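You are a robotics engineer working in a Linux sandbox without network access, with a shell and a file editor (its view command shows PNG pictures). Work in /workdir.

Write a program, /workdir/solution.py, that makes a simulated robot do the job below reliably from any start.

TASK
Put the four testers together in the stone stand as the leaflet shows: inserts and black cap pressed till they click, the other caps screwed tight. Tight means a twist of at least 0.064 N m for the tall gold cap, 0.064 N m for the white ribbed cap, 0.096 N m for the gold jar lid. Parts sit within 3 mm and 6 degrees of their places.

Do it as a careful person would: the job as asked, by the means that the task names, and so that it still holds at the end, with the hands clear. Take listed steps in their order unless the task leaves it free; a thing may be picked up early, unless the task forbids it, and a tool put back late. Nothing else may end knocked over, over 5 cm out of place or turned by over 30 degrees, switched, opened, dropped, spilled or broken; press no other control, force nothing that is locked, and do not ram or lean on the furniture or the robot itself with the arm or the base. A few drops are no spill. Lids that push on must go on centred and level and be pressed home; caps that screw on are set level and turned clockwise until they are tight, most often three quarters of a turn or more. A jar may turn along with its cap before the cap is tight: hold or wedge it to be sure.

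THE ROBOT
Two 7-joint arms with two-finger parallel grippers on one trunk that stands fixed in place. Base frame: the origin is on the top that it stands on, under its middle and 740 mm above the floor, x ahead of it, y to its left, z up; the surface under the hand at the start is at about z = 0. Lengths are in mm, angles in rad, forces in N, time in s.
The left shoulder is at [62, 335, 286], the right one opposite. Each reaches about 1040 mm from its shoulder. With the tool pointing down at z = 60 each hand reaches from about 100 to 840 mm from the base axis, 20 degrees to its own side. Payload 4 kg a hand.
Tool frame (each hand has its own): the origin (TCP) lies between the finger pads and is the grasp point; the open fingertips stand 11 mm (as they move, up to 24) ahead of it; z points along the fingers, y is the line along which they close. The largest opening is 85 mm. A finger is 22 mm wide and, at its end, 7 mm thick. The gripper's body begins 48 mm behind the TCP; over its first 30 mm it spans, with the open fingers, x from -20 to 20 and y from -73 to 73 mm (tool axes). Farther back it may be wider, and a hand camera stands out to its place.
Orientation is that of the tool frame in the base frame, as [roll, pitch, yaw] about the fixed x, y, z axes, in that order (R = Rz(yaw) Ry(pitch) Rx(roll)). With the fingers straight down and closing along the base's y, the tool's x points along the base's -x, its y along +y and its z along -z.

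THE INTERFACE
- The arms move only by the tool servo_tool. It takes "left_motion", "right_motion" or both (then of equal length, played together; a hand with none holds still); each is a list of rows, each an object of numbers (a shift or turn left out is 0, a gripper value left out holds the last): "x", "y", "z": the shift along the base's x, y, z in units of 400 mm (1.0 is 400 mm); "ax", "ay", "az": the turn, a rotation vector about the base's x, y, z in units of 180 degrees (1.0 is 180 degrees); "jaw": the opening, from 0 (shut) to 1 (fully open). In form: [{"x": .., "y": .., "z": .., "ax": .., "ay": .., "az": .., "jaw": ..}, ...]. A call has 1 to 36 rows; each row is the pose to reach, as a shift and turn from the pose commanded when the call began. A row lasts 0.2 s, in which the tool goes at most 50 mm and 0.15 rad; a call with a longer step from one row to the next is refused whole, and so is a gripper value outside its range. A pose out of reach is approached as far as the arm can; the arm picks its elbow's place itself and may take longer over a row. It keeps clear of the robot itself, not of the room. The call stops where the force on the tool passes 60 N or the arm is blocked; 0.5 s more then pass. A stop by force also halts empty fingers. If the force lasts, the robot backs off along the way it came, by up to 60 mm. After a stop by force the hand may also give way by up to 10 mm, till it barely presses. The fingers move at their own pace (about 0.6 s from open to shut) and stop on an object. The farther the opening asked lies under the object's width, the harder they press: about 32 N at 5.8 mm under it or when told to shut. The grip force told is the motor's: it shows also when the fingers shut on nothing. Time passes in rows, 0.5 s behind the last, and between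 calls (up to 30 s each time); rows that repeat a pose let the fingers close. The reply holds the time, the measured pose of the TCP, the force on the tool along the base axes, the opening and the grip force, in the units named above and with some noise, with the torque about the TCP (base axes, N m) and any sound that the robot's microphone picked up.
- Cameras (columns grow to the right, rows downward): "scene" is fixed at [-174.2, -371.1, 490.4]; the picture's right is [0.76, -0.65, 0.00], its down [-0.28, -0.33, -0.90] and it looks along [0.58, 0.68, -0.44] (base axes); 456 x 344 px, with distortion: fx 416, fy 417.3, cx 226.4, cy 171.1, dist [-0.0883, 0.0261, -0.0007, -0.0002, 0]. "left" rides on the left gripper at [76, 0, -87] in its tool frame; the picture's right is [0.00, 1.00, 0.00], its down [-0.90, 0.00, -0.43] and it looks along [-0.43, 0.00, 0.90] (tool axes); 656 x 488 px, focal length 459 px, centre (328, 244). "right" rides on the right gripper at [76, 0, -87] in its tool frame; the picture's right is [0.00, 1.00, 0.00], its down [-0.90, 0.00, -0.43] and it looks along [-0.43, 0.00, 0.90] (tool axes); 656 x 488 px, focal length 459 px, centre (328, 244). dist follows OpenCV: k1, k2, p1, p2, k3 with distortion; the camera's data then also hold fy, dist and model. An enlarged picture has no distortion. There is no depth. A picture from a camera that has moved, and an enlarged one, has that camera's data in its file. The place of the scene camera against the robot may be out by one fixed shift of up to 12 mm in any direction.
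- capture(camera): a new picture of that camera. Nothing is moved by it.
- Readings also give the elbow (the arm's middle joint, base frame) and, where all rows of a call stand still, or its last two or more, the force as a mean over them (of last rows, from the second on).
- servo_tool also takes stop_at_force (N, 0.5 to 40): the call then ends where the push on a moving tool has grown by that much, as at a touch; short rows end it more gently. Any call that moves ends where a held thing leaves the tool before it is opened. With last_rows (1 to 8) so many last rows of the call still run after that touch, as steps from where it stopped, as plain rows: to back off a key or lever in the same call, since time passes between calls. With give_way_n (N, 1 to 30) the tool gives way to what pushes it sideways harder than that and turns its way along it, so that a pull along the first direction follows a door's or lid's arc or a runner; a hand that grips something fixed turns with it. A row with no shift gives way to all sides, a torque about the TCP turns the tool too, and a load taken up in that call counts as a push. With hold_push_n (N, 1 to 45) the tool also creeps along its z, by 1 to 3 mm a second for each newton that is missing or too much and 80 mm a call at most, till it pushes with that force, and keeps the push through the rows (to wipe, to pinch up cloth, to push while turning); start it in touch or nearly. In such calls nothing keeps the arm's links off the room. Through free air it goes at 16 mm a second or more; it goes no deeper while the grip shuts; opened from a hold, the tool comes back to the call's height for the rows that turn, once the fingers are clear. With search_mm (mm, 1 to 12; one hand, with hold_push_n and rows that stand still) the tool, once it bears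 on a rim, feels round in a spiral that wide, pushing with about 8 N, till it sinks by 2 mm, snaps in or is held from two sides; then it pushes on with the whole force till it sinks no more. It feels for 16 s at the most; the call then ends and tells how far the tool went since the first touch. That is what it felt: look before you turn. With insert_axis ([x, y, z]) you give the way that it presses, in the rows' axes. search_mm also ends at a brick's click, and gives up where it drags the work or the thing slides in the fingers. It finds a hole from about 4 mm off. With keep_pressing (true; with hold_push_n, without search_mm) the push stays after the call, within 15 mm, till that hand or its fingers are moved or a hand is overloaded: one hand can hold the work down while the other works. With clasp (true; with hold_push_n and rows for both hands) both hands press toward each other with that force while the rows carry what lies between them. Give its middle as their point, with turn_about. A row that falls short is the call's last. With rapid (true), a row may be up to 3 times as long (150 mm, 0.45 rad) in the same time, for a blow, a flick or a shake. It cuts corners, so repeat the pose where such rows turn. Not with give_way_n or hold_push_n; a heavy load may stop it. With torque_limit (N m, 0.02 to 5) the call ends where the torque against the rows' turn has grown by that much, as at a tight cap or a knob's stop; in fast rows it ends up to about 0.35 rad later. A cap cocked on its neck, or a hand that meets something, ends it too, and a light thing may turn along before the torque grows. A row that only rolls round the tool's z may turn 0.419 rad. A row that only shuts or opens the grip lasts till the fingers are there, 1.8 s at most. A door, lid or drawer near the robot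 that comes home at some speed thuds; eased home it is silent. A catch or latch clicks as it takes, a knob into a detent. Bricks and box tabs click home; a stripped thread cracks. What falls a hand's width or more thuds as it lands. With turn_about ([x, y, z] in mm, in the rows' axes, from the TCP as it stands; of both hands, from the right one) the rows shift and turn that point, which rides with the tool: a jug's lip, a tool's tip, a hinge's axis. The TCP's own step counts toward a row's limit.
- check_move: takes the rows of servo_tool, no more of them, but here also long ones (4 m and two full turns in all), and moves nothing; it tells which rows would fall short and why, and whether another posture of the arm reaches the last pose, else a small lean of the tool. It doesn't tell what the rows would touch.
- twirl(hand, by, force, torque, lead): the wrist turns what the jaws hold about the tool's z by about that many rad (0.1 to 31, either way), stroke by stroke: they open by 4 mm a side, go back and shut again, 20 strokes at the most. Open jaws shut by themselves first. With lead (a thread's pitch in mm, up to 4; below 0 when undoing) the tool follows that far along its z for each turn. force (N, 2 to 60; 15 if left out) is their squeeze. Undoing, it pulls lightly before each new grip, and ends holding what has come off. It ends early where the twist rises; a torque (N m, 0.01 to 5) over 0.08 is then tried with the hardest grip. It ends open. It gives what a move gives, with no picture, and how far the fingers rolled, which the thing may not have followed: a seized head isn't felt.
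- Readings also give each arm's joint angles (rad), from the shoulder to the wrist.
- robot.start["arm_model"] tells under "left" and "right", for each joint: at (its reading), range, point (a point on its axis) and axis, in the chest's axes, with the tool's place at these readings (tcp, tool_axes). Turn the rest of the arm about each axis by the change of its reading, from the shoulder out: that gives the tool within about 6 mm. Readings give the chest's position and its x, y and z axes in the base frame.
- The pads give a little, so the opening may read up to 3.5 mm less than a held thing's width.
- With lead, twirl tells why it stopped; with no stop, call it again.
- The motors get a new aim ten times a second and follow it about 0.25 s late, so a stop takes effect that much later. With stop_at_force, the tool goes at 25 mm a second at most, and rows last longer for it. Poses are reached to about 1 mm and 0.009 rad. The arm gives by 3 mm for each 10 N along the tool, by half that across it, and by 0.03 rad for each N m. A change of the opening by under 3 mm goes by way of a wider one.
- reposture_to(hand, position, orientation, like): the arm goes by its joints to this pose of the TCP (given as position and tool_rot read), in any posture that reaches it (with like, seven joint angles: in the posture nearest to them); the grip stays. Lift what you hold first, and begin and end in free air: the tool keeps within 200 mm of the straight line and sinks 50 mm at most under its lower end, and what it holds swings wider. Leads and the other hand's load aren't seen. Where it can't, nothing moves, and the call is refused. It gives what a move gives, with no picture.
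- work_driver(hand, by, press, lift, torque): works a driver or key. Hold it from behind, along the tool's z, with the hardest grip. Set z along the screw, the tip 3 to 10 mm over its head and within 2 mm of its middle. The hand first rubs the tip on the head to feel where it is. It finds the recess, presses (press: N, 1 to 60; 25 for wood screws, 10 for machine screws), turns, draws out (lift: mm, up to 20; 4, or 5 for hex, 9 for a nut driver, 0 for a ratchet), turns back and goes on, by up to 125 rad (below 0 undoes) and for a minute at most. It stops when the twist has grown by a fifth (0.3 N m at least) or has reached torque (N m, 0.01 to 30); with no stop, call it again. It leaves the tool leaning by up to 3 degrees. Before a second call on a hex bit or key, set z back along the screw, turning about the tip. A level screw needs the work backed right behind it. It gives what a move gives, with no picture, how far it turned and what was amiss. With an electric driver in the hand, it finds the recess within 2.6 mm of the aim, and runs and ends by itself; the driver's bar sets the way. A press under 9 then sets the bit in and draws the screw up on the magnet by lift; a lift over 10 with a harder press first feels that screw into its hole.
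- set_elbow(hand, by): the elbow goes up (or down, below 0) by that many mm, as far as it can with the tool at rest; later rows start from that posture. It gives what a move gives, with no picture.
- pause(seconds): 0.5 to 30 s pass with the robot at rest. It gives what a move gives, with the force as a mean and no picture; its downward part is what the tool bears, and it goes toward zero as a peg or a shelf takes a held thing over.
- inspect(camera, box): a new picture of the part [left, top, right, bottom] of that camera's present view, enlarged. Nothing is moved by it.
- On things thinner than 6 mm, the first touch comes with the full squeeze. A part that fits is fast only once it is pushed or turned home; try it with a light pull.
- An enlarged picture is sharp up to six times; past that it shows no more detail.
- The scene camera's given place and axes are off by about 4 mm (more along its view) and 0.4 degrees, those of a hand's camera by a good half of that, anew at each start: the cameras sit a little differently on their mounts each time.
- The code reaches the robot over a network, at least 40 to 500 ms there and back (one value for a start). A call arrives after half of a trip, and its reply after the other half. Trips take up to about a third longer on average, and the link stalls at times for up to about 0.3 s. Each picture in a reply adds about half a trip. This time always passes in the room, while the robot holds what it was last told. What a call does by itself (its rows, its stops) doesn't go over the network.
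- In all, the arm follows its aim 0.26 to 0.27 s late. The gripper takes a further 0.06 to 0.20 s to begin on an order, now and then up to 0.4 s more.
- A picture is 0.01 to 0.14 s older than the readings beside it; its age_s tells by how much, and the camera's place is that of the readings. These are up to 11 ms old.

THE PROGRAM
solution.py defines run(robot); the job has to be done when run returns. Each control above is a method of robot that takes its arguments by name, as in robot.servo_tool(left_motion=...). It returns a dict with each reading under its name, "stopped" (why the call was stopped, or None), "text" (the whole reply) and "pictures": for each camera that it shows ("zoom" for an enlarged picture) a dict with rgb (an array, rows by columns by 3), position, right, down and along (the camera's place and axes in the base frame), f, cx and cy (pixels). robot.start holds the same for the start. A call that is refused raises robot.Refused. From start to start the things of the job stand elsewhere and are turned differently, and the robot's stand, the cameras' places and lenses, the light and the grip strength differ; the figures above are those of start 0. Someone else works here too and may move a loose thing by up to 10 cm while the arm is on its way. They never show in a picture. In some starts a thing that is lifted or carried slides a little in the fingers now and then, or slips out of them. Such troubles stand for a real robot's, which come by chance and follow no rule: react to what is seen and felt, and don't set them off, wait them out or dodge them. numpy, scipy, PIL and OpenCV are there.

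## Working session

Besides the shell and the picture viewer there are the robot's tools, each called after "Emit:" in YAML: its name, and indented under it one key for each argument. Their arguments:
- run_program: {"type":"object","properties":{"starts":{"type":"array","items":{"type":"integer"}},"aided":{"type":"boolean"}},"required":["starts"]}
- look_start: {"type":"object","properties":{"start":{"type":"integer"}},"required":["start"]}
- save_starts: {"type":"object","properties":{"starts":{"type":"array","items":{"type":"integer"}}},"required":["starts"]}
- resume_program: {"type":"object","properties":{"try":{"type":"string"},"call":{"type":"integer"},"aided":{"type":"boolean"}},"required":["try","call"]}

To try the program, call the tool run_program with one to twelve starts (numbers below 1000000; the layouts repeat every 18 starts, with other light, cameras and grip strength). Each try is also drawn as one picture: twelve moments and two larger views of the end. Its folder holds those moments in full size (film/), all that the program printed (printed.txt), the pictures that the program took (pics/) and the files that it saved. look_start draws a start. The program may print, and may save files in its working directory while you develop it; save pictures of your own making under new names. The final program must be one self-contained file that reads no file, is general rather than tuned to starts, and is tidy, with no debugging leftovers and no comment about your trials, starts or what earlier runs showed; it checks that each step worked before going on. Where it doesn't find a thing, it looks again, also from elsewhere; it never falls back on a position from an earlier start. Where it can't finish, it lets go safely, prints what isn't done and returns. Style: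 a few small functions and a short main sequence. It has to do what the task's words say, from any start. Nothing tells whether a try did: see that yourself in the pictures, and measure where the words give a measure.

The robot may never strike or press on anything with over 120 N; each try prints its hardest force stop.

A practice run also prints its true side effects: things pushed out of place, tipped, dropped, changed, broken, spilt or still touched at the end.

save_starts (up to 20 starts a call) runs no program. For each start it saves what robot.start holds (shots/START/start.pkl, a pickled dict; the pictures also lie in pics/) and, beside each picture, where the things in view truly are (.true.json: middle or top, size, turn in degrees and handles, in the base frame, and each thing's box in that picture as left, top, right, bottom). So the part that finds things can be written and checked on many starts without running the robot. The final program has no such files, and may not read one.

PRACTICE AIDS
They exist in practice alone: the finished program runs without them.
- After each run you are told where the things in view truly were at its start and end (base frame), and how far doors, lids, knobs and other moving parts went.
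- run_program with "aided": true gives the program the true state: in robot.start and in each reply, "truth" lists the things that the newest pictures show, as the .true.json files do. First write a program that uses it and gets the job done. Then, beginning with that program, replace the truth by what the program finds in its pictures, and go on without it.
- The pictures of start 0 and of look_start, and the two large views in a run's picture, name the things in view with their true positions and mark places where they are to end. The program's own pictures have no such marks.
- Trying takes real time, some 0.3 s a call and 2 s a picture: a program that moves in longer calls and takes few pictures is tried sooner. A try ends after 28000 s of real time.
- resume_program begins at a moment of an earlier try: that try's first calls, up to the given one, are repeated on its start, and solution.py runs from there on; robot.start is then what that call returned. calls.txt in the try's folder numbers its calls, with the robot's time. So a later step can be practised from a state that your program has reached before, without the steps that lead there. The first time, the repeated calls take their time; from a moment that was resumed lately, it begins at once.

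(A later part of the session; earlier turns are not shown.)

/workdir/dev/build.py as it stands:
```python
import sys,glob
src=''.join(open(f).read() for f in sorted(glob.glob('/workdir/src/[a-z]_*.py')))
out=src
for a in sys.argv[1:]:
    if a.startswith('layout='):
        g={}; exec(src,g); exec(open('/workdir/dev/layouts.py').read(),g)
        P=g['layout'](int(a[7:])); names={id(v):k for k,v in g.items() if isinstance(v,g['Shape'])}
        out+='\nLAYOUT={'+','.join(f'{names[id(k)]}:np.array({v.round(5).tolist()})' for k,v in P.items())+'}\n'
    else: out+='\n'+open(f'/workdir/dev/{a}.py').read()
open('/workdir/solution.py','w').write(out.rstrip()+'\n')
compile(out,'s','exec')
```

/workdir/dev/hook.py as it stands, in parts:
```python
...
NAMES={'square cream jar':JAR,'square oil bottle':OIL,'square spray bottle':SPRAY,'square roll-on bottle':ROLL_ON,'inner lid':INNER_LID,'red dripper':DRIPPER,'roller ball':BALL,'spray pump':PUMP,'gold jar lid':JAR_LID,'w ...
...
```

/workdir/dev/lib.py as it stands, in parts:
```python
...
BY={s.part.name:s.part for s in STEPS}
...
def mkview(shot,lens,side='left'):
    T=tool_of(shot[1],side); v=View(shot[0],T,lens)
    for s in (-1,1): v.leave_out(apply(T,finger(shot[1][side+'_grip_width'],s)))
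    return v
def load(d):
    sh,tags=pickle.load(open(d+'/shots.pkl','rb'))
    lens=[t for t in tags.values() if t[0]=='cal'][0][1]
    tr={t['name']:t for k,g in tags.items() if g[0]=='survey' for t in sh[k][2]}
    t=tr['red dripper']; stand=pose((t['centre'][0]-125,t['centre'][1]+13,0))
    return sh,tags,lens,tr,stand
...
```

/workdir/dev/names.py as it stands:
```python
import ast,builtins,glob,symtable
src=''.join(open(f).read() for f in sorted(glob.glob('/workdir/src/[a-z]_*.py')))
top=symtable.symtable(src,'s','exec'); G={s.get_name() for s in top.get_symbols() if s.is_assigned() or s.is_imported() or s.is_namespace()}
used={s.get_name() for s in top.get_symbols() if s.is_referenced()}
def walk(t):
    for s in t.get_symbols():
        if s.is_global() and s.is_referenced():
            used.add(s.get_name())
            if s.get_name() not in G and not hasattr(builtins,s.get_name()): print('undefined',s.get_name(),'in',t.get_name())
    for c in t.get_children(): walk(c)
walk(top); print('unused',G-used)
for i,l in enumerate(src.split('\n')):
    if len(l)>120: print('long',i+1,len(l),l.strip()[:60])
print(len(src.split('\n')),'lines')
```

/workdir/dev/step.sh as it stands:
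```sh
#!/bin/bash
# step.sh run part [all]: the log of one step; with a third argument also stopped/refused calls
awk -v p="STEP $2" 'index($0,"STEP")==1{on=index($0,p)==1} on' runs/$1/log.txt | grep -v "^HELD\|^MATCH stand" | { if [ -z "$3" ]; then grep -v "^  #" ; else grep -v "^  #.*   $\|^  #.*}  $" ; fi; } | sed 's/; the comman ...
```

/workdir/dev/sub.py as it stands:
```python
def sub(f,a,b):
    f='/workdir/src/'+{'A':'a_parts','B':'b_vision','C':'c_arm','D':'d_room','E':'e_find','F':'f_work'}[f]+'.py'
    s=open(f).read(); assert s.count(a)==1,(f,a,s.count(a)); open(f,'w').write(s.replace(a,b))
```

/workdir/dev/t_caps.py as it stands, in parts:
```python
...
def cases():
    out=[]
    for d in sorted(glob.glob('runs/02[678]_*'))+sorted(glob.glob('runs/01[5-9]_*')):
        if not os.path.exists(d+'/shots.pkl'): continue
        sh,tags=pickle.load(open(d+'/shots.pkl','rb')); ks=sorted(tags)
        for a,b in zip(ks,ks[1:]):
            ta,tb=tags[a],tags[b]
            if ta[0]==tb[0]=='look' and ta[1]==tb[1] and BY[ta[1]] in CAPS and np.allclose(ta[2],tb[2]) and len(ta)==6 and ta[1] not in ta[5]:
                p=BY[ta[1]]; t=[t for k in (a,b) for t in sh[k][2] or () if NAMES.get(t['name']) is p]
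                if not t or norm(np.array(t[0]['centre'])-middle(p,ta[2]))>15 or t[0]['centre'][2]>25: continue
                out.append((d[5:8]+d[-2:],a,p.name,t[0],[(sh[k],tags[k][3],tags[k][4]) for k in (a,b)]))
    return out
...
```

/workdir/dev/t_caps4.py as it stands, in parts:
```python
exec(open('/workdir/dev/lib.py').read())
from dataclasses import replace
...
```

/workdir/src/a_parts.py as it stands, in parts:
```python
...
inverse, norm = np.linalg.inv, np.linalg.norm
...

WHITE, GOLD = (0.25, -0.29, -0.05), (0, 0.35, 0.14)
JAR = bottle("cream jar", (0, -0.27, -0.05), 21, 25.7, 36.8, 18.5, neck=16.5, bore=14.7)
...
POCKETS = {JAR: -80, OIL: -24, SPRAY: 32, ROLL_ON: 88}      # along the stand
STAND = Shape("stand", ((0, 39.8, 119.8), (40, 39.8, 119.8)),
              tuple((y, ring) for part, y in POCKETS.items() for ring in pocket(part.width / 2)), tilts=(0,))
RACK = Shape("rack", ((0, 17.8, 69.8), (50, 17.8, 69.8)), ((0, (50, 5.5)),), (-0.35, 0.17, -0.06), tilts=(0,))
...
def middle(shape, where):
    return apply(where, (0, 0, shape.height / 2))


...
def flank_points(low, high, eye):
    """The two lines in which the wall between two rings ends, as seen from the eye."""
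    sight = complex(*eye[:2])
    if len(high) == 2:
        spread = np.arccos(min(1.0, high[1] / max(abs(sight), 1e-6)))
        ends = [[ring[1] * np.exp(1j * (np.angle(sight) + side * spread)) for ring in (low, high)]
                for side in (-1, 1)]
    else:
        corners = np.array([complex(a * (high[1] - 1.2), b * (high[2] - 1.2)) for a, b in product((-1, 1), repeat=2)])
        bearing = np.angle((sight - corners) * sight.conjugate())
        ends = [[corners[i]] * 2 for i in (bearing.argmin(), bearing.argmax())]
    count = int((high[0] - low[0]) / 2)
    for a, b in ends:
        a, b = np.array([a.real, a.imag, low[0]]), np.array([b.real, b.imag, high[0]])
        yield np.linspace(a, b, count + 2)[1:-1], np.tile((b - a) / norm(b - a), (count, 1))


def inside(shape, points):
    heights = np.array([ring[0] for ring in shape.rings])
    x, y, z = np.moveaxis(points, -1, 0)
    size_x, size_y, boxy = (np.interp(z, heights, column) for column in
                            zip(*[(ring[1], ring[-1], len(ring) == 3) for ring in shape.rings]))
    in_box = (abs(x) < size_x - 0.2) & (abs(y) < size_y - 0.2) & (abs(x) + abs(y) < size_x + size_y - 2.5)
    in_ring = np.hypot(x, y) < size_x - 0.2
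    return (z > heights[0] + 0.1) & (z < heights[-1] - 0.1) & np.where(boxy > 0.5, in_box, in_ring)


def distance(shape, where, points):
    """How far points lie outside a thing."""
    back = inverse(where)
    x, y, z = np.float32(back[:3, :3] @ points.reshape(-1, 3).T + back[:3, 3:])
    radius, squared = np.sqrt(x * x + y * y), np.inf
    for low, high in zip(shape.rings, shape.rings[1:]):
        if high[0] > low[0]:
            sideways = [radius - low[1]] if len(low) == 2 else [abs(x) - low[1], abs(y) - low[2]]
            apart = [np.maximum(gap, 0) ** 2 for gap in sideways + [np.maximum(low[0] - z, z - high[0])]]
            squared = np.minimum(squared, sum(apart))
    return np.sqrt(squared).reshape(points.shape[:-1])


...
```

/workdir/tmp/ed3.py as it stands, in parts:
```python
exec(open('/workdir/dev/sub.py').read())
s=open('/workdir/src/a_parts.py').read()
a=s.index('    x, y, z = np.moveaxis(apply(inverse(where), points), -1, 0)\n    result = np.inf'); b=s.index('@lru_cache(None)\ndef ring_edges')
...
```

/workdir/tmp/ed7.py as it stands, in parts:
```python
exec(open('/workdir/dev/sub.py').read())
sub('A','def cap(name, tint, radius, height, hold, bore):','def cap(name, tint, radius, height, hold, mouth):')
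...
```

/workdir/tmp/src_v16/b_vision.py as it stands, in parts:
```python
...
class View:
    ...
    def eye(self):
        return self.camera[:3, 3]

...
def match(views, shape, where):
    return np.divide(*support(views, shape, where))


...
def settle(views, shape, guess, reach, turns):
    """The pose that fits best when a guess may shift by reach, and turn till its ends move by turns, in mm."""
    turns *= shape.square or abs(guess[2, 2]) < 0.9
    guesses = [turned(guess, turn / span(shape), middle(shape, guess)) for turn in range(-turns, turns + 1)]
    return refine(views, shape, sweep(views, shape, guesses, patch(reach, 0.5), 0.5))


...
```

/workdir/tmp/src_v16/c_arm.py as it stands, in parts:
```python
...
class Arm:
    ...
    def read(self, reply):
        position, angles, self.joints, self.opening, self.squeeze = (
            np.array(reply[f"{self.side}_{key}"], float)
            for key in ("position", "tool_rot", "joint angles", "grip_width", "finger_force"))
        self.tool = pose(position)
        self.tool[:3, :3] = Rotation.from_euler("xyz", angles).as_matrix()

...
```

View /workdir/tmp/m.png

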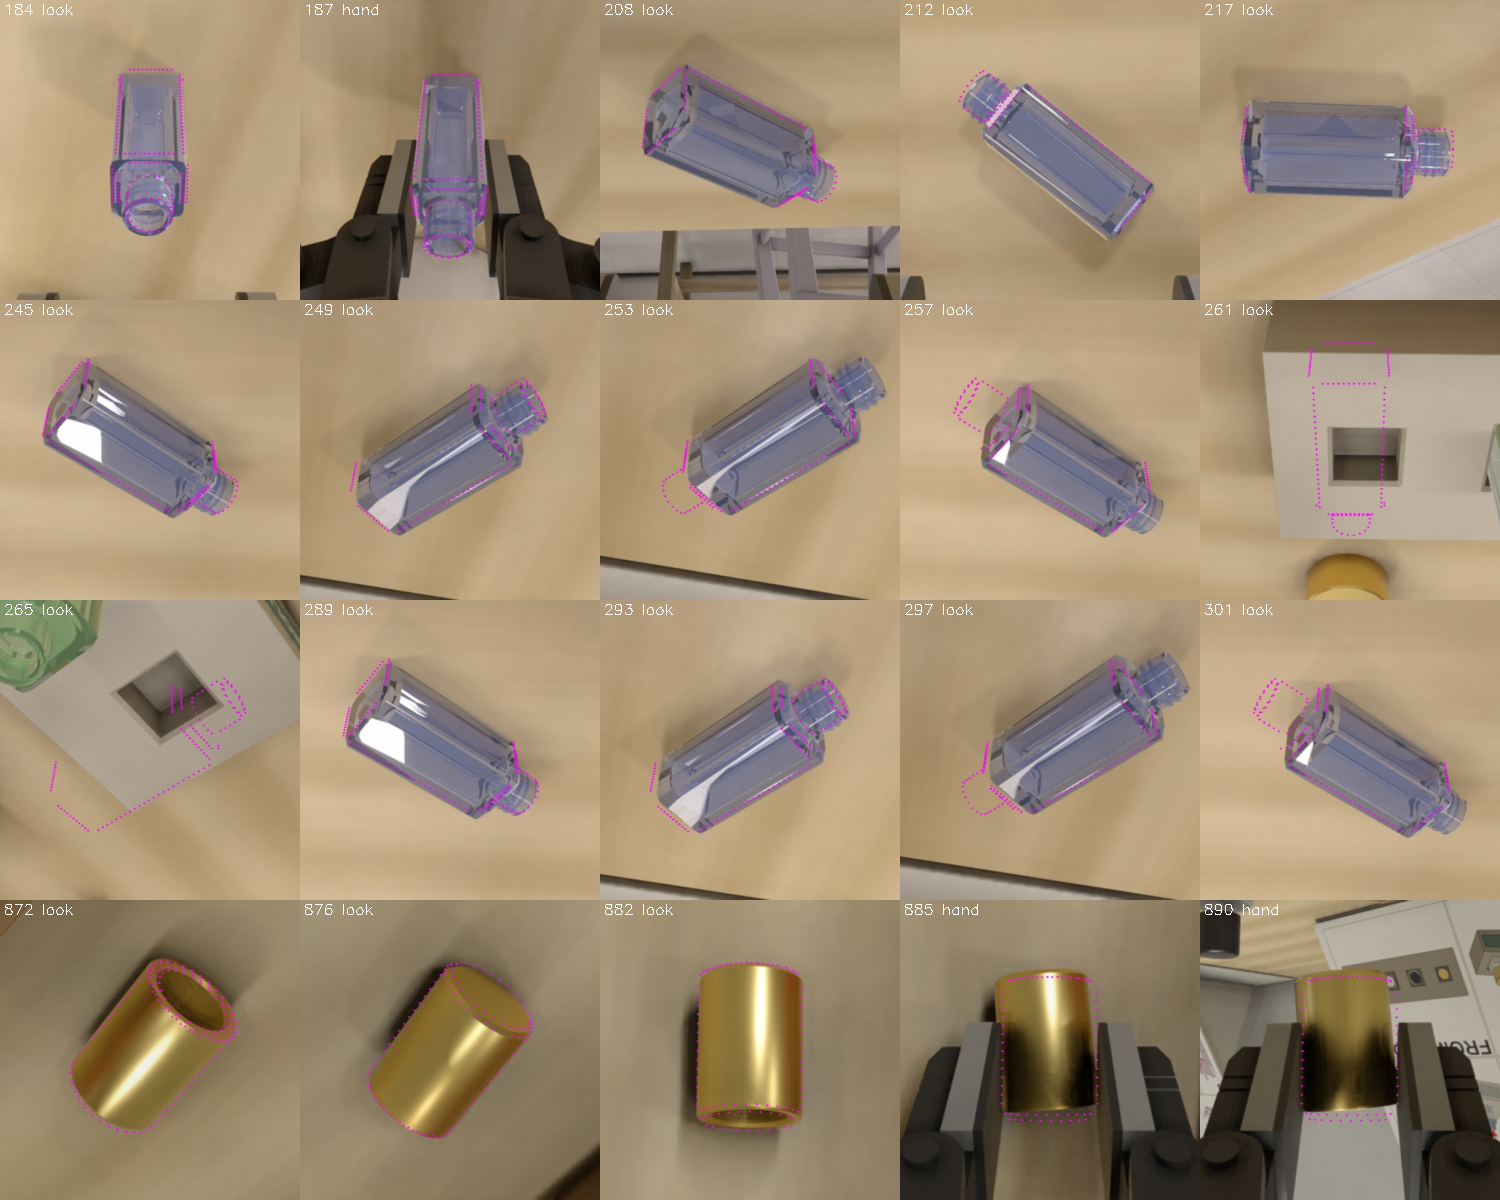

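```bash
cd /workdir; export OMP_NUM_THREADS=1; cat > dev/t_corner.py <<'EOF'
exec(open('/workdir/dev/lib.py').read())
if not os.path.exists('tmp/bot.pkl'):
    out=[]
    for d in sorted(glob.glob('runs/02[678]_*')):
        sh,tags=pickle.load(open(d+'/shots.pkl','rb'))
        for k,t in tags.items():
            if t[0]=='look' and BY[t[1]] in POCKETS:
                p=BY[t[1]]; tr=[x for x in sh[k][2] or () if NAMES.get(x['name']) is p]
                if tr and norm(np.array(tr[0]['centre'])-middle(p,t[2]))<3: out.append((t[1],tr[0],t[2],((sh[k][0],sh[k][1]),t[3],t[4]),t[5]))
    rng=np.random.default_rng(0); ly=[o for o in out if o[1]['tilt']>60]; up=[o for o in out if o[1]['tilt']<60]
    pickle.dump([ly[i] for i in rng.permutation(len(ly))[:60]]+[up[i] for i in rng.permutation(len(up))[:60]],open('tmp/bot.pkl','wb'))
C=pickle.load(open('tmp/bot.pkl','rb')); old=flank_points; old_in=inside
def make(c):
    def f(low,high,eye):
        if len(high)==2: yield from old(low,high,eye); return
        sight=complex(*eye[:2])
        corners=np.array([complex(a*(high[1]-cut),b*(high[2]-c+cut)) for a,b,cut in product((-1,1),(-1,1),(0,c))])
        bearing=np.angle((sight-corners)*sight.conjugate()); count=int((high[0]-low[0])/2)
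        for i in (bearing.argmin(),bearing.argmax()):
            a,b=np.array([corners[i].real,corners[i].imag,low[0]]),np.array([corners[i].real,corners[i].imag,high[0]])
            yield np.linspace(a,b,count+2)[1:-1],np.tile((b-a)/norm(b-a),(count,1))
    return f
views=[mkview(*c[3]) for c in C]
for v,c in zip(views,C): v.things={ {**BY,'stand':STAND,'rack':RACK}[n]:w for n,w in c[4].items()}
for c in eval(sys.argv[1]):
    flank_points=make(c) if c else old
    if c:
        src=''.join(open('/workdir/src/a_parts.py').read().split('def inside')[1].split('def distance')[0]); exec('def inside'+src.replace('- 2.5',f'- {c+.3}'))
    else: inside=old_in
    r={}
    for v,(n,t,w,_,_) in zip(views,C):
        p=BY[n]; s=settle([v],p,w,3,2); r.setdefault((t['tilt']>60 and t['tilt']<120),[]).append((match([v],p,s),norm((middle(p,s)-t['centre'])[:2])))
    print(c,' | '.join(f"{'lying' if k else 'up'} n={len(x)} match {np.percentile(np.array(x)[:,0],[0,10,50])} err {np.percentile(np.array(x)[:,1],[50,90,100])}" for k,x in sorted(r.items())),flush=True)
EOF
python dev/t_corner.py "[0]"; python dev/t_corner.py "[1.5,2.5]" & python dev/t_corner.py "[2,3,3.5]"; wait
```

```text
0 up n=70 match [0.49 0.63 0.72] err [0.54 1.19 2.86] | lying n=50 match [0.41 0.46 0.57] err [1.01 1.85 3.51]
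1.5 up n=70 match [0.52 0.61 0.73] err [0.58 1.31 2.89] | lying n=50 match [0.44 0.49 0.59] err [0.89 1.66 2.33]
2 up n=70 match [0.53 0.62 0.74] err [0.58 1.28 2.88] | lying n=50 match [0.5  0.5  0.59] err [0.88 1.73 2.33]
2.5 up n=70 match [0.54 0.63 0.74] err [0.56 1.23 2.88] | lying n=50 match [0.48 0.52 0.6 ] err [0.87 1.73 2.33]
3 up n=70 match [0.55 0.63 0.74] err [0.55 1.23 2.88] | lying n=50 match [0.43 0.52 0.61] err [0.91 1.73 2.33]
3.5 up n=70 match [0.56 0.63 0.74] err [0.61 1.2  2.88] | lying n=50 match [0.39 0.48 0.6 ] err [0.9  2.01 3.56]
```

```bash
cd /workdir; cat > tmp/ed8.py <<'EOF'
exec(open('/workdir/dev/sub.py').read())
sub('A','''        corners = np.array([complex(a * (high[1] - 1.2), b * (high[2] - 1.2)) for a, b in product((-1, 1), repeat=2)])
''','''        corners = np.array([complex(a * (high[1] - cut), b * (high[2] + cut - CHAMFER))
                            for a, b, cut in product((-1, 1), (-1, 1), (0, CHAMFER))])
''')
sub('A','(abs(x) + abs(y) < size_x + size_y - 2.5)','(abs(x) + abs(y) < size_x + size_y - CHAMFER - 0.3)')
sub('A','WHITE, GOLD = (','CHAMFER = 2.5       # on the upright edges of square things\nWHITE, GOLD = (')
EOF
python tmp/ed8.py; python dev/names.py; awk 'length>120' src/*.py; python dev/build.py hook trace drop
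```

```text
unused {'run'}
1344 lines
```

Emit:
run_program:
  starts: [77,80,83,86]
  aided: true

```text
start 77: the program ran to its end; ended at 1804 s after 857 calls; force stops 0; side effects: none; picture: runs/029_start77/film.png
truly, at the start (base frame, mm): square roll-on bottle middle [131.0, 280.0, 32.0], turned -28.0 degrees; square spray bottle middle [431.0, 294.0, 34.0], turned 48.0 degrees; square oil bottle middle [306.0, 330.0, 26.0], turned 176.0 degrees; square cream jar middle [189.0, 228.0, 19.0], turned 96.0 degrees; roller ball middle [401.0, 213.0, 54.0], turned -90.0 degrees; tall gold cap middle [192.0, 338.0, 15.0], turned -62.0 degrees; spray pump middle [157.0, 156.0, 10.0], turned -140.0 degrees; black spray cap middle [367.0, -99.0, 16.0], turned -156.0 degrees; red dripper middle [401.0, 117.0, 53.0], turned -90.0 degrees; white ribbed cap middle [358.0, -27.0, 14.0], turned -142.0 degrees; gold jar lid middle [356.0, 73.0, 11.0], turned -89.0 degrees; teal t-shirt middle [445.0, 604.0, 18.0]; stone tester stand middle [276.0, 130.0, 20.0], turned -90.0 degrees; yellow basket middle [436.0, 605.0, 23.0], turned 90.0 degrees; brush cup middle [266.0, -180.0, 50.0], turned -85.0 degrees; tester leaflet middle [629.0, 170.0, 133.0], turned -94.0 degrees
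truly, at the end (base frame, mm): square roll-on bottle middle [276.0, 218.0, 56.0], turned 3.0 degrees; square spray bottle middle [276.0, 162.0, 58.0], turned -180.0 degrees; square oil bottle middle [276.0, 106.0, 50.0], turned 91.0 degrees; square cream jar middle [276.0, 50.0, 43.0], turned 91.0 degrees; tall gold cap middle [276.0, 218.0, 91.0], turned 105.0 degrees; black spray cap middle [276.0, 162.0, 96.0], turned -87.0 degrees; white ribbed cap middle [276.0, 106.0, 78.0], turned 9.0 degrees; gold jar lid middle [276.0, 50.0, 63.0], turned -178.0 degrees; right post wall middle [278.0, -385.0, 90.0], turned -90.0 degrees; left post wall middle [278.0, -349.0, 90.0], turned -90.0 degrees; sloping side wall middle [278.0, -304.0, 52.0], turned -90.0 degrees
drops ['cream jar', 'spray bottle', 'red dripper', 'gold jar lid', 'black cap', 'tall gold cap']
find cream jar 136.0
find spray bottle 321.9
fetch spray bottle
put back spray bottle 394.9
find spray bottle 423.3
find red dripper 647.8
fetch red dripper
put back red dripper 709.5
find red dripper 731.4
find gold jar lid 1037.1
find gold jar lid 1096.5
find black cap 1338.3
find black cap 1472.2
find tall gold cap 1527.2
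fetch tall gold cap
put back tall gold cap 1594.5
find tall gold cap 1611.5
find tall gold cap 1666.3
The four testers are together.

start 80: the program ran to its end; ended at 1865 s after 842 calls; force stops 0; side effects: none; picture: runs/029_start80/film.png
truly, at the start (base frame, mm): square roll-on bottle middle [461.0, 388.0, 32.0], turned 96.0 degrees; square spray bottle middle [191.0, 120.0, 34.0], turned 27.0 degrees; square oil bottle middle [57.0, 426.0, 26.0], turned -107.0 degrees; square cream jar middle [252.0, 448.0, 19.0], turned 68.0 degrees; roller ball middle [401.0, 313.0, 54.0], turned -90.0 degrees; tall gold cap middle [468.0, 441.0, 15.0], turned 95.0 degrees; spray pump middle [418.0, 136.0, 10.0], turned 156.0 degrees; black spray cap middle [481.0, 312.0, 16.0], turned 178.0 degrees; red dripper middle [401.0, 217.0, 53.0], turned -90.0 degrees; white ribbed cap middle [202.0, 388.0, 14.0], turned -19.0 degrees; inner lid middle [506.0, 243.0, 7.0], turned 148.0 degrees; gold jar lid middle [441.0, 8.0, 11.0], turned 134.0 degrees; tester leaflet middle [645.0, 274.0, 133.0], turned -91.0 degrees; pocket divider middle [446.0, -160.0, 42.0], turned 90.0 degrees; brush cup middle [266.0, -80.0, 50.0], turned -85.0 degrees; stone tester stand middle [276.0, 230.0, 20.0], turned -90.0 degrees
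truly, at the end (base frame, mm): square roll-on bottle middle [275.0, 318.0, 56.0], turned 2.0 degrees; square spray bottle middle [275.0, 261.0, 58.0], turned -91.0 degrees; square oil bottle middle [274.0, 206.0, 50.0], turned -91.0 degrees; square cream jar middle [273.0, 150.0, 43.0], turned 0.0 degrees; roller ball middle [275.0, 318.0, 91.0], turned -72.0 degrees; tall gold cap middle [275.0, 318.0, 91.0], turned 49.0 degrees; black spray cap middle [275.0, 261.0, 96.0], turned -109.0 degrees; red dripper middle [274.0, 206.0, 78.0], turned 179.0 degrees; white ribbed cap middle [220.0, 302.0, 12.0], turned -91.0 degrees; gold jar lid middle [273.0, 150.0, 63.0], turned -104.0 degrees; right post wall middle [278.0, -285.0, 90.0], turned -90.0 degrees
drops ['cream jar', 'oil bottle', 'red dripper', 'spray pump', 'white ribbed cap', 'tall gold cap']
find cream jar 145.1
find cream jar 211.8
find oil bottle 334.3
find red dripper 609.5
fetch red dripper
put back red dripper 680.8
find red dripper 696.4
find red dripper 823.7
find spray pump 895.9
fetch spray pump
put back spray pump 955.3
find spray pump 971.6
find gold jar lid 1162.5
find white ribbed cap 1282.6
find white ribbed cap 1353.4
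find white ribbed cap 1413.9
find white ribbed cap 1475.7
find white ribbed cap 1549.7
FAILED white ribbed cap there is no room for the hand
find tall gold cap 1698.5
The four testers are together.

start 83: the program ran to its end; ended at 1990 s after 828 calls; force stops 0; side effects: none; picture: runs/029_start83/film.png
truly, at the start (base frame, mm): square roll-on bottle middle [488.0, 388.0, 32.0], turned 56.0 degrees; square spray bottle middle [276.0, 439.0, 34.0], turned -2.0 degrees; square cream jar middle [419.0, 408.0, 19.0], turned 6.0 degrees; tall gold cap middle [488.0, 247.0, 15.0], turned -139.0 degrees; spray pump middle [177.0, 252.0, 10.0], turned -73.0 degrees; black spray cap middle [451.0, 164.0, 16.0], turned 45.0 degrees; red dripper middle [401.0, 217.0, 53.0], turned -90.0 degrees; white ribbed cap middle [85.0, 135.0, 14.0], turned 89.0 degrees; inner lid middle [295.0, 29.0, 7.0], turned -114.0 degrees; gold jar lid middle [396.0, 54.0, 11.0], turned -86.0 degrees; brush cup middle [266.0, -80.0, 50.0], turned -85.0 degrees; pocket divider middle [446.0, -160.0, 42.0], turned 90.0 degrees; pocket front middle [401.0, -160.0, 32.0], turned 90.0 degrees; sloping side wall middle [278.0, -162.0, 52.0], turned -90.0 degrees; teal t-shirt middle [445.0, 704.0, 18.0]; yellow basket middle [436.0, 705.0, 23.0], turned 90.0 degrees
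truly, at the end (base frame, mm): square roll-on bottle middle [276.0, 318.0, 56.0], turned 93.0 degrees; square spray bottle middle [276.0, 262.0, 58.0], turned -89.0 degrees; square oil bottle middle [276.0, 206.0, 50.0], turned 2.0 degrees; square cream jar middle [276.0, 150.0, 43.0], turned -179.0 degrees; tall gold cap middle [276.0, 318.0, 91.0], turned -113.0 degrees; spray pump middle [220.0, 267.0, 10.0], turned 6.0 degrees; black spray cap middle [276.0, 262.0, 96.0], turned 30.0 degrees; white ribbed cap middle [276.0, 206.0, 78.0], turned 90.0 degrees; gold jar lid middle [276.0, 150.0, 63.0], turned 127.0 degrees
drops ['roll-on bottle', 'inner lid', 'spray pump', 'roller ball', 'gold jar lid', 'white ribbed cap']
find roll-on bottle 277.4
find roll-on bottle 397.8
find inner lid 564.1
find spray pump 750.2
find spray pump 821.5
find spray pump 876.2
find spray pump 931.8
find spray pump 987.6
FAILED spray pump there is no room for the hand
find roller ball 1067.6
fetch roller ball
put back roller ball 1148.8
find roller ball 1169.8
find gold jar lid 1345.1
find gold jar lid 1447.3
find white ribbed cap 1628.8
The four testers are together.

start 86: the program ran to its end; ended at 1710 s after 798 calls; force stops 0; side effects: none; picture: runs/029_start86/film.png
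truly, at the start (base frame, mm): square roll-on bottle middle [171.0, 379.0, 32.0], turned 24.0 degrees; square spray bottle middle [281.0, 355.0, 34.0], turned 10.0 degrees; square oil bottle middle [422.0, 66.0, 26.0], turned -55.0 degrees; square cream jar middle [377.0, 395.0, 19.0], turned 23.0 degrees; roller ball middle [401.0, 263.0, 54.0], turned -90.0 degrees; tall gold cap middle [123.0, 41.0, 15.0], turned -99.0 degrees; spray pump middle [468.0, 253.0, 10.0], turned -176.0 degrees; black spray cap middle [201.0, 272.0, 16.0], turned 30.0 degrees; red dripper middle [401.0, 167.0, 53.0], turned -90.0 degrees; white ribbed cap middle [122.0, 132.0, 14.0], turned 145.0 degrees; inner lid middle [241.0, -58.0, 7.0], turned 26.0 degrees; gold jar lid middle [101.0, 207.0, 11.0], turned -31.0 degrees; brush cup middle [266.0, -130.0, 50.0], turned -85.0 degrees; teal t-shirt middle [445.0, 654.0, 18.0]; stone tester stand middle [276.0, 180.0, 20.0], turned -90.0 degrees; yellow basket middle [436.0, 655.0, 23.0], turned 90.0 degrees
truly, at the end (base frame, mm): square roll-on bottle middle [276.0, 268.0, 56.0], turned 0.0 degrees; square spray bottle middle [276.0, 212.0, 58.0], turned -91.0 degrees; square oil bottle middle [276.0, 156.0, 50.0], turned -88.0 degrees; square cream jar middle [276.0, 100.0, 43.0], turned 91.0 degrees; tall gold cap middle [276.0, 268.0, 91.0], turned 104.0 degrees; black spray cap middle [276.0, 212.0, 96.0], turned 45.0 degrees; white ribbed cap middle [276.0, 156.0, 78.0], turned -88.0 degrees; gold jar lid middle [276.0, 100.0, 63.0], turned -132.0 degrees; right post wall middle [278.0, -335.0, 90.0], turned -90.0 degrees; left post wall middle [278.0, -298.0, 90.0], turned -90.0 degrees
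drops ['spray bottle', 'inner lid', 'red dripper', 'spray pump', 'roller ball', 'tall gold cap']
put back cream jar 149.1
find cream jar 183.4
find spray bottle 322.3
fetch spray bottle
put back spray bottle 405.8
find spray bottle 412.2
find inner lid 605.1
find red dripper 721.5
find spray pump 851.0
fetch spray pump
put back spray pump 908.2
find spray pump 926.0
find roller ball 1081.5
find white ribbed cap 1335.1
find tall gold cap 1558.8
The four testers are together.
```

```bash
cd /workdir; bash dev/step.sh 029_start80 "white" | grep -v "^SIGHT\|^EXAM\|carry dropped" | cut -c1-135 | head -12; bash dev/step.sh 029_start83 "spray pump" | grep -v "^SIGHT\|^EXAM\|carry dropped" | cut -c1-135 | head -12; grep -h "^MATCH stand" runs/029_start80/log.txt | cut -c1-120; bash dev/step.sh 029_start80 "spray pump" | grep -v "^SIGHT\|^EXAM\|carry dropped" | cut -c1-135; bash dev/step.sh 029_start80 "red" | grep -v "^SIGHT\|^EXAM\|carry dropped" | cut -c1-135
```

```text
STEP white ribbed cap 1258.0
CARRY white ribbed cap left [273.4 205.1 81.8] tilt=0 slopes 25 25
MATCH white ribbed cap 0.74 [201.6 388. 13.5] tilt=0 ([202.0, 388.0, 14.0], -19.0, 0, [0.0, 27.0])
DROP white ribbed cap [222.57 305.1 168.76]
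FIND white ribbed cap
MATCH white ribbed cap 0.64 [219.8 302.7 11.5] tilt=90 ([220.0, 302.0, 12.0], -91.0, 90, [-4.0, 27.0])
NOPLAN white ribbed cap [219.8 302.7 11.5] tilt=90
FIND white ribbed cap
MATCH white ribbed cap 0.51 [220.2 302.9 11.5] tilt=90 ([220.0, 302.0, 12.0], -91.0, 90, [-4.0, 27.0])
NOPLAN white ribbed cap [220.2 302.9 11.5] tilt=90
FIND white ribbed cap
MATCH white ribbed cap 0.58 [220.4 302.5 11.5] tilt=90 ([220.0, 302.0, 12.0], -91.0, 90, [-4.0, 27.0])
STEP spray pump 707.6
CARRY spray pump right [150. 40. 9.6] tilt=90 slopes 16 5
MATCH spray pump 0.73 [176.6 254.1 9.6] tilt=90 ([177.0, 252.0, 10.0], -73.0, 90, [0.0, 20.0])
DROP spray pump [212.82 268.08 168.71]
FIND spray pump
MATCH spray pump 0.63 [219.8 267.4 9.6] tilt=90 ([220.0, 267.0, 10.0], 6.0, 90, [-4.0, 23.0])
NOPLAN spray pump [219.8 267.4 9.6] tilt=90
FIND spray pump
MATCH spray pump 0.68 [219.9 267.1 9.6] tilt=90 ([220.0, 267.0, 10.0], 6.0, 90, [-4.0, 23.0])
NOPLAN spray pump [219.9 267.1 9.6] tilt=90
FIND spray pump
MATCH spray pump 0.66 [219.9 266.7 9.6] tilt=90 ([220.0, 267.0, 10.0], 6.0, 90, [-4.0, 23.0])
MATCH stand 0.89 [275.7 230.1  20. ] tilt=0 None
MATCH stand 0.85 [275.7 230.1  20. ] tilt=0 None
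MATCH stand 0.83 [275.7 230.1  20. ] tilt=0 None
MATCH stand 0.74 [275.7 230.1  20. ] tilt=0 None
MATCH stand 0.74 [275.7 230.1  20. ] tilt=0 None
MATCH stand 0.80 [275.7 230.1  20. ] tilt=0 None
MATCH stand 0.79 [275.7 230.1  20. ] tilt=0 None
MATCH stand 0.59 [275.7 230.1  20. ] tilt=0 None
MATCH stand 0.34 [275.7 230.1  20. ] tilt=0 None
MATCH stand 0.68 [273.8 229.1  20. ] tilt=0 None
MATCH stand 0.30 [297.7 228.6  20. ] tilt=0 None
MATCH stand 0.25 [192.1 150.2  20. ] tilt=0 None
MATCH stand 0.26 [273.  175.9  20. ] tilt=0 None
MATCH stand 0.20 [351.7 148.6  20. ] tilt=0 None
MATCH stand 0.35 [273.7 213.   20. ] tilt=0 None
MATCH stand 0.28 [275.1 292.1  20. ] tilt=0 None
MATCH stand 0.34 [274.1 245.6  20. ] tilt=0 None
MATCH stand 0.21 [285.9 227.   20. ] tilt=0 None
MATCH stand 0.19 [262.5 229.   20. ] tilt=0 None
MATCH stand 0.23 [272.9  68.8  20. ] tilt=0 None
MATCH stand 0.24 [248.4 229.4  20. ] tilt=0 None
MATCH stand 0.24 [273.4 189.2  20. ] tilt=0 None
MATCH stand 0.15 [290.3 293.8  20. ] tilt=0 None
MATCH stand 0.19 [271.8 158.   20. ] tilt=0 None
MATCH stand 0.26 [273.3 203.1  20. ] tilt=0 None
MATCH stand 0.19 [268.3 116.5  20. ] tilt=0 None
MATCH stand 0.14 [351.6 132.1  20. ] tilt=0 None
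MATCH stand 0.19 [275.4 126.5  20. ] tilt=0 None
MATCH stand 0.20 [275.5 308.   20. ] tilt=0 None
MATCH stand 0.18 [557.3 236.6  20. ] tilt=0 None
MATCH stand 0.19 [275.9 322.9  20. ] tilt=0 None
MATCH stand 0.17 [302.3 307.6  20. ] tilt=0 None
MATCH stand 0.10 [306.7 206.   20. ] tilt=0 None
MATCH stand 0.14 [191.8 167.2  20. ] tilt=0 None
MATCH stand 0.75 [273.8 229.1  20. ] tilt=0 None
MATCH stand 0.67 [273.8 229.1  20. ] tilt=0 None
MATCH stand 0.75 [273.8 229.1  20. ] tilt=0 None
MATCH stand 0.75 [273.8 229.1  20. ] tilt=0 None
MATCH stand 0.76 [273.8 229.1  20. ] tilt=0 None
MATCH stand 0.62 [273.8 229.1  20. ] tilt=0 None
STEP spray pump 859.9
CARRY spray pump left [470. 120. 9.6] tilt=90 slopes 5 5
MATCH spray pump 0.68 [417.7 135.9 9.6] tilt=90 ([418.0, 136.0, 10.0], 156.0, 90, [0.0, 20.0])
DROP spray pump [321.22 218.7 172.84]
FIND spray pump
MATCH spray pump 0.65 [331.3 220.2 9.6] tilt=90 ([331.0, 220.0, 10.0], 161.0, 90, [-4.0, 23.0])
FETCH spray pump
MATCH spray pump 0.79 [331.2 220.3 9.6] tilt=90 ([331.0, 220.0, 10.0], 161.0, 90, [-4.0, 23.0])
PUTBACK spray pump
TROUBLE fetch_out no grasp fits it as it lies
FIND spray pump
MATCH spray pump 0.69 [323.2 3. 9.6] tilt=90 ([323.0, 3.0, 10.0], 151.0, 90, [-4.0, 23.0])
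CARRY spray pump left [275.7 262.1 73.8] tilt=0 slopes 35 55
MATCH spray pump 0.74 [323.3 3. 9.6] tilt=90 ([323.0, 3.0, 10.0], 151.0, 90, [-4.0, 23.0])
LIKE 0.47
MATCH spray pump 0.67 [274.1 260.6 73.8] tilt=0 ([274.0, 262.0, 74.0], 40.0, 0, [39.0, 110.0])
MATCH spray pump 0.63 [273.8 261.8 73.8] tilt=0 ([274.0, 262.0, 74.0], 40.0, 0, [39.0, 110.0])
DONE spray pump True 0.0
STEP red dripper 590.4
CARRY red dripper left [275.7 206.1 79.1] tilt=0 slopes 0 0
MATCH red dripper 0.88 [401.2 216.9 53.2] tilt=0 ([401.0, 217.0, 53.0], -90.0, 0, [43.0, 63.0])
DROP red dripper [414.72 236.13 166.15]
FIND red dripper
MATCH red dripper 0.44 [328.1 214.5 7.1] tilt=100 ([329.0, 214.0, 7.0], -83.0, 100, [-3.0, 17.0])
FETCH red dripper
MATCH red dripper 0.76 [328.4 213.7 7.1] tilt=100 ([329.0, 214.0, 7.0], -83.0, 100, [-3.0, 17.0])
PUTBACK red dripper
TROUBLE fetch_out no grasp fits it as it lies
FIND red dripper
MATCH red dripper 0.55 [331.4 19.5 7.1] tilt=100 ([331.0, 19.0, 7.0], -84.0, 98, [-3.0, 17.0])
CARRY red dripper left [330. 20. 7.1] tilt=100 slopes 5 5
MATCH red dripper 0.69 [330.6 19.4 7.1] tilt=100 ([331.0, 19.0, 7.0], -84.0, 98, [-3.0, 17.0])
MATCH red dripper 0.67 [330.4 19.5 7.1] tilt=100 ([331.0, 20.0, 7.0], 93.0, 98, [-3.0, 17.0])
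CARRY red dripper left [275.7 206.1 79.1] tilt=0 slopes 45 55
MATCH red dripper 0.75 [330.6 19.9 7.1] tilt=100 ([331.0, 20.0, 7.0], 93.0, 98, [-3.0, 17.0])
LIKE 0.46
MATCH red dripper 0.24 [276.2 205.6 79.1] tilt=0 ([276.0, 206.0, 78.0], -180.0, 0, [68.0, 88.0])
TROUBLE look_at it isn't where it should be
FIND red dripper
MATCH red dripper 0.50 [276.8 206.6 79.1] tilt=0 ([276.0, 206.0, 78.0], -180.0, 0, [68.0, 88.0])
MATCH red dripper 0.85 [276.1 206.5 79.1] tilt=0 ([276.0, 206.0, 78.0], -180.0, 0, [68.0, 88.0])
DONE red dripper True 0.0
```

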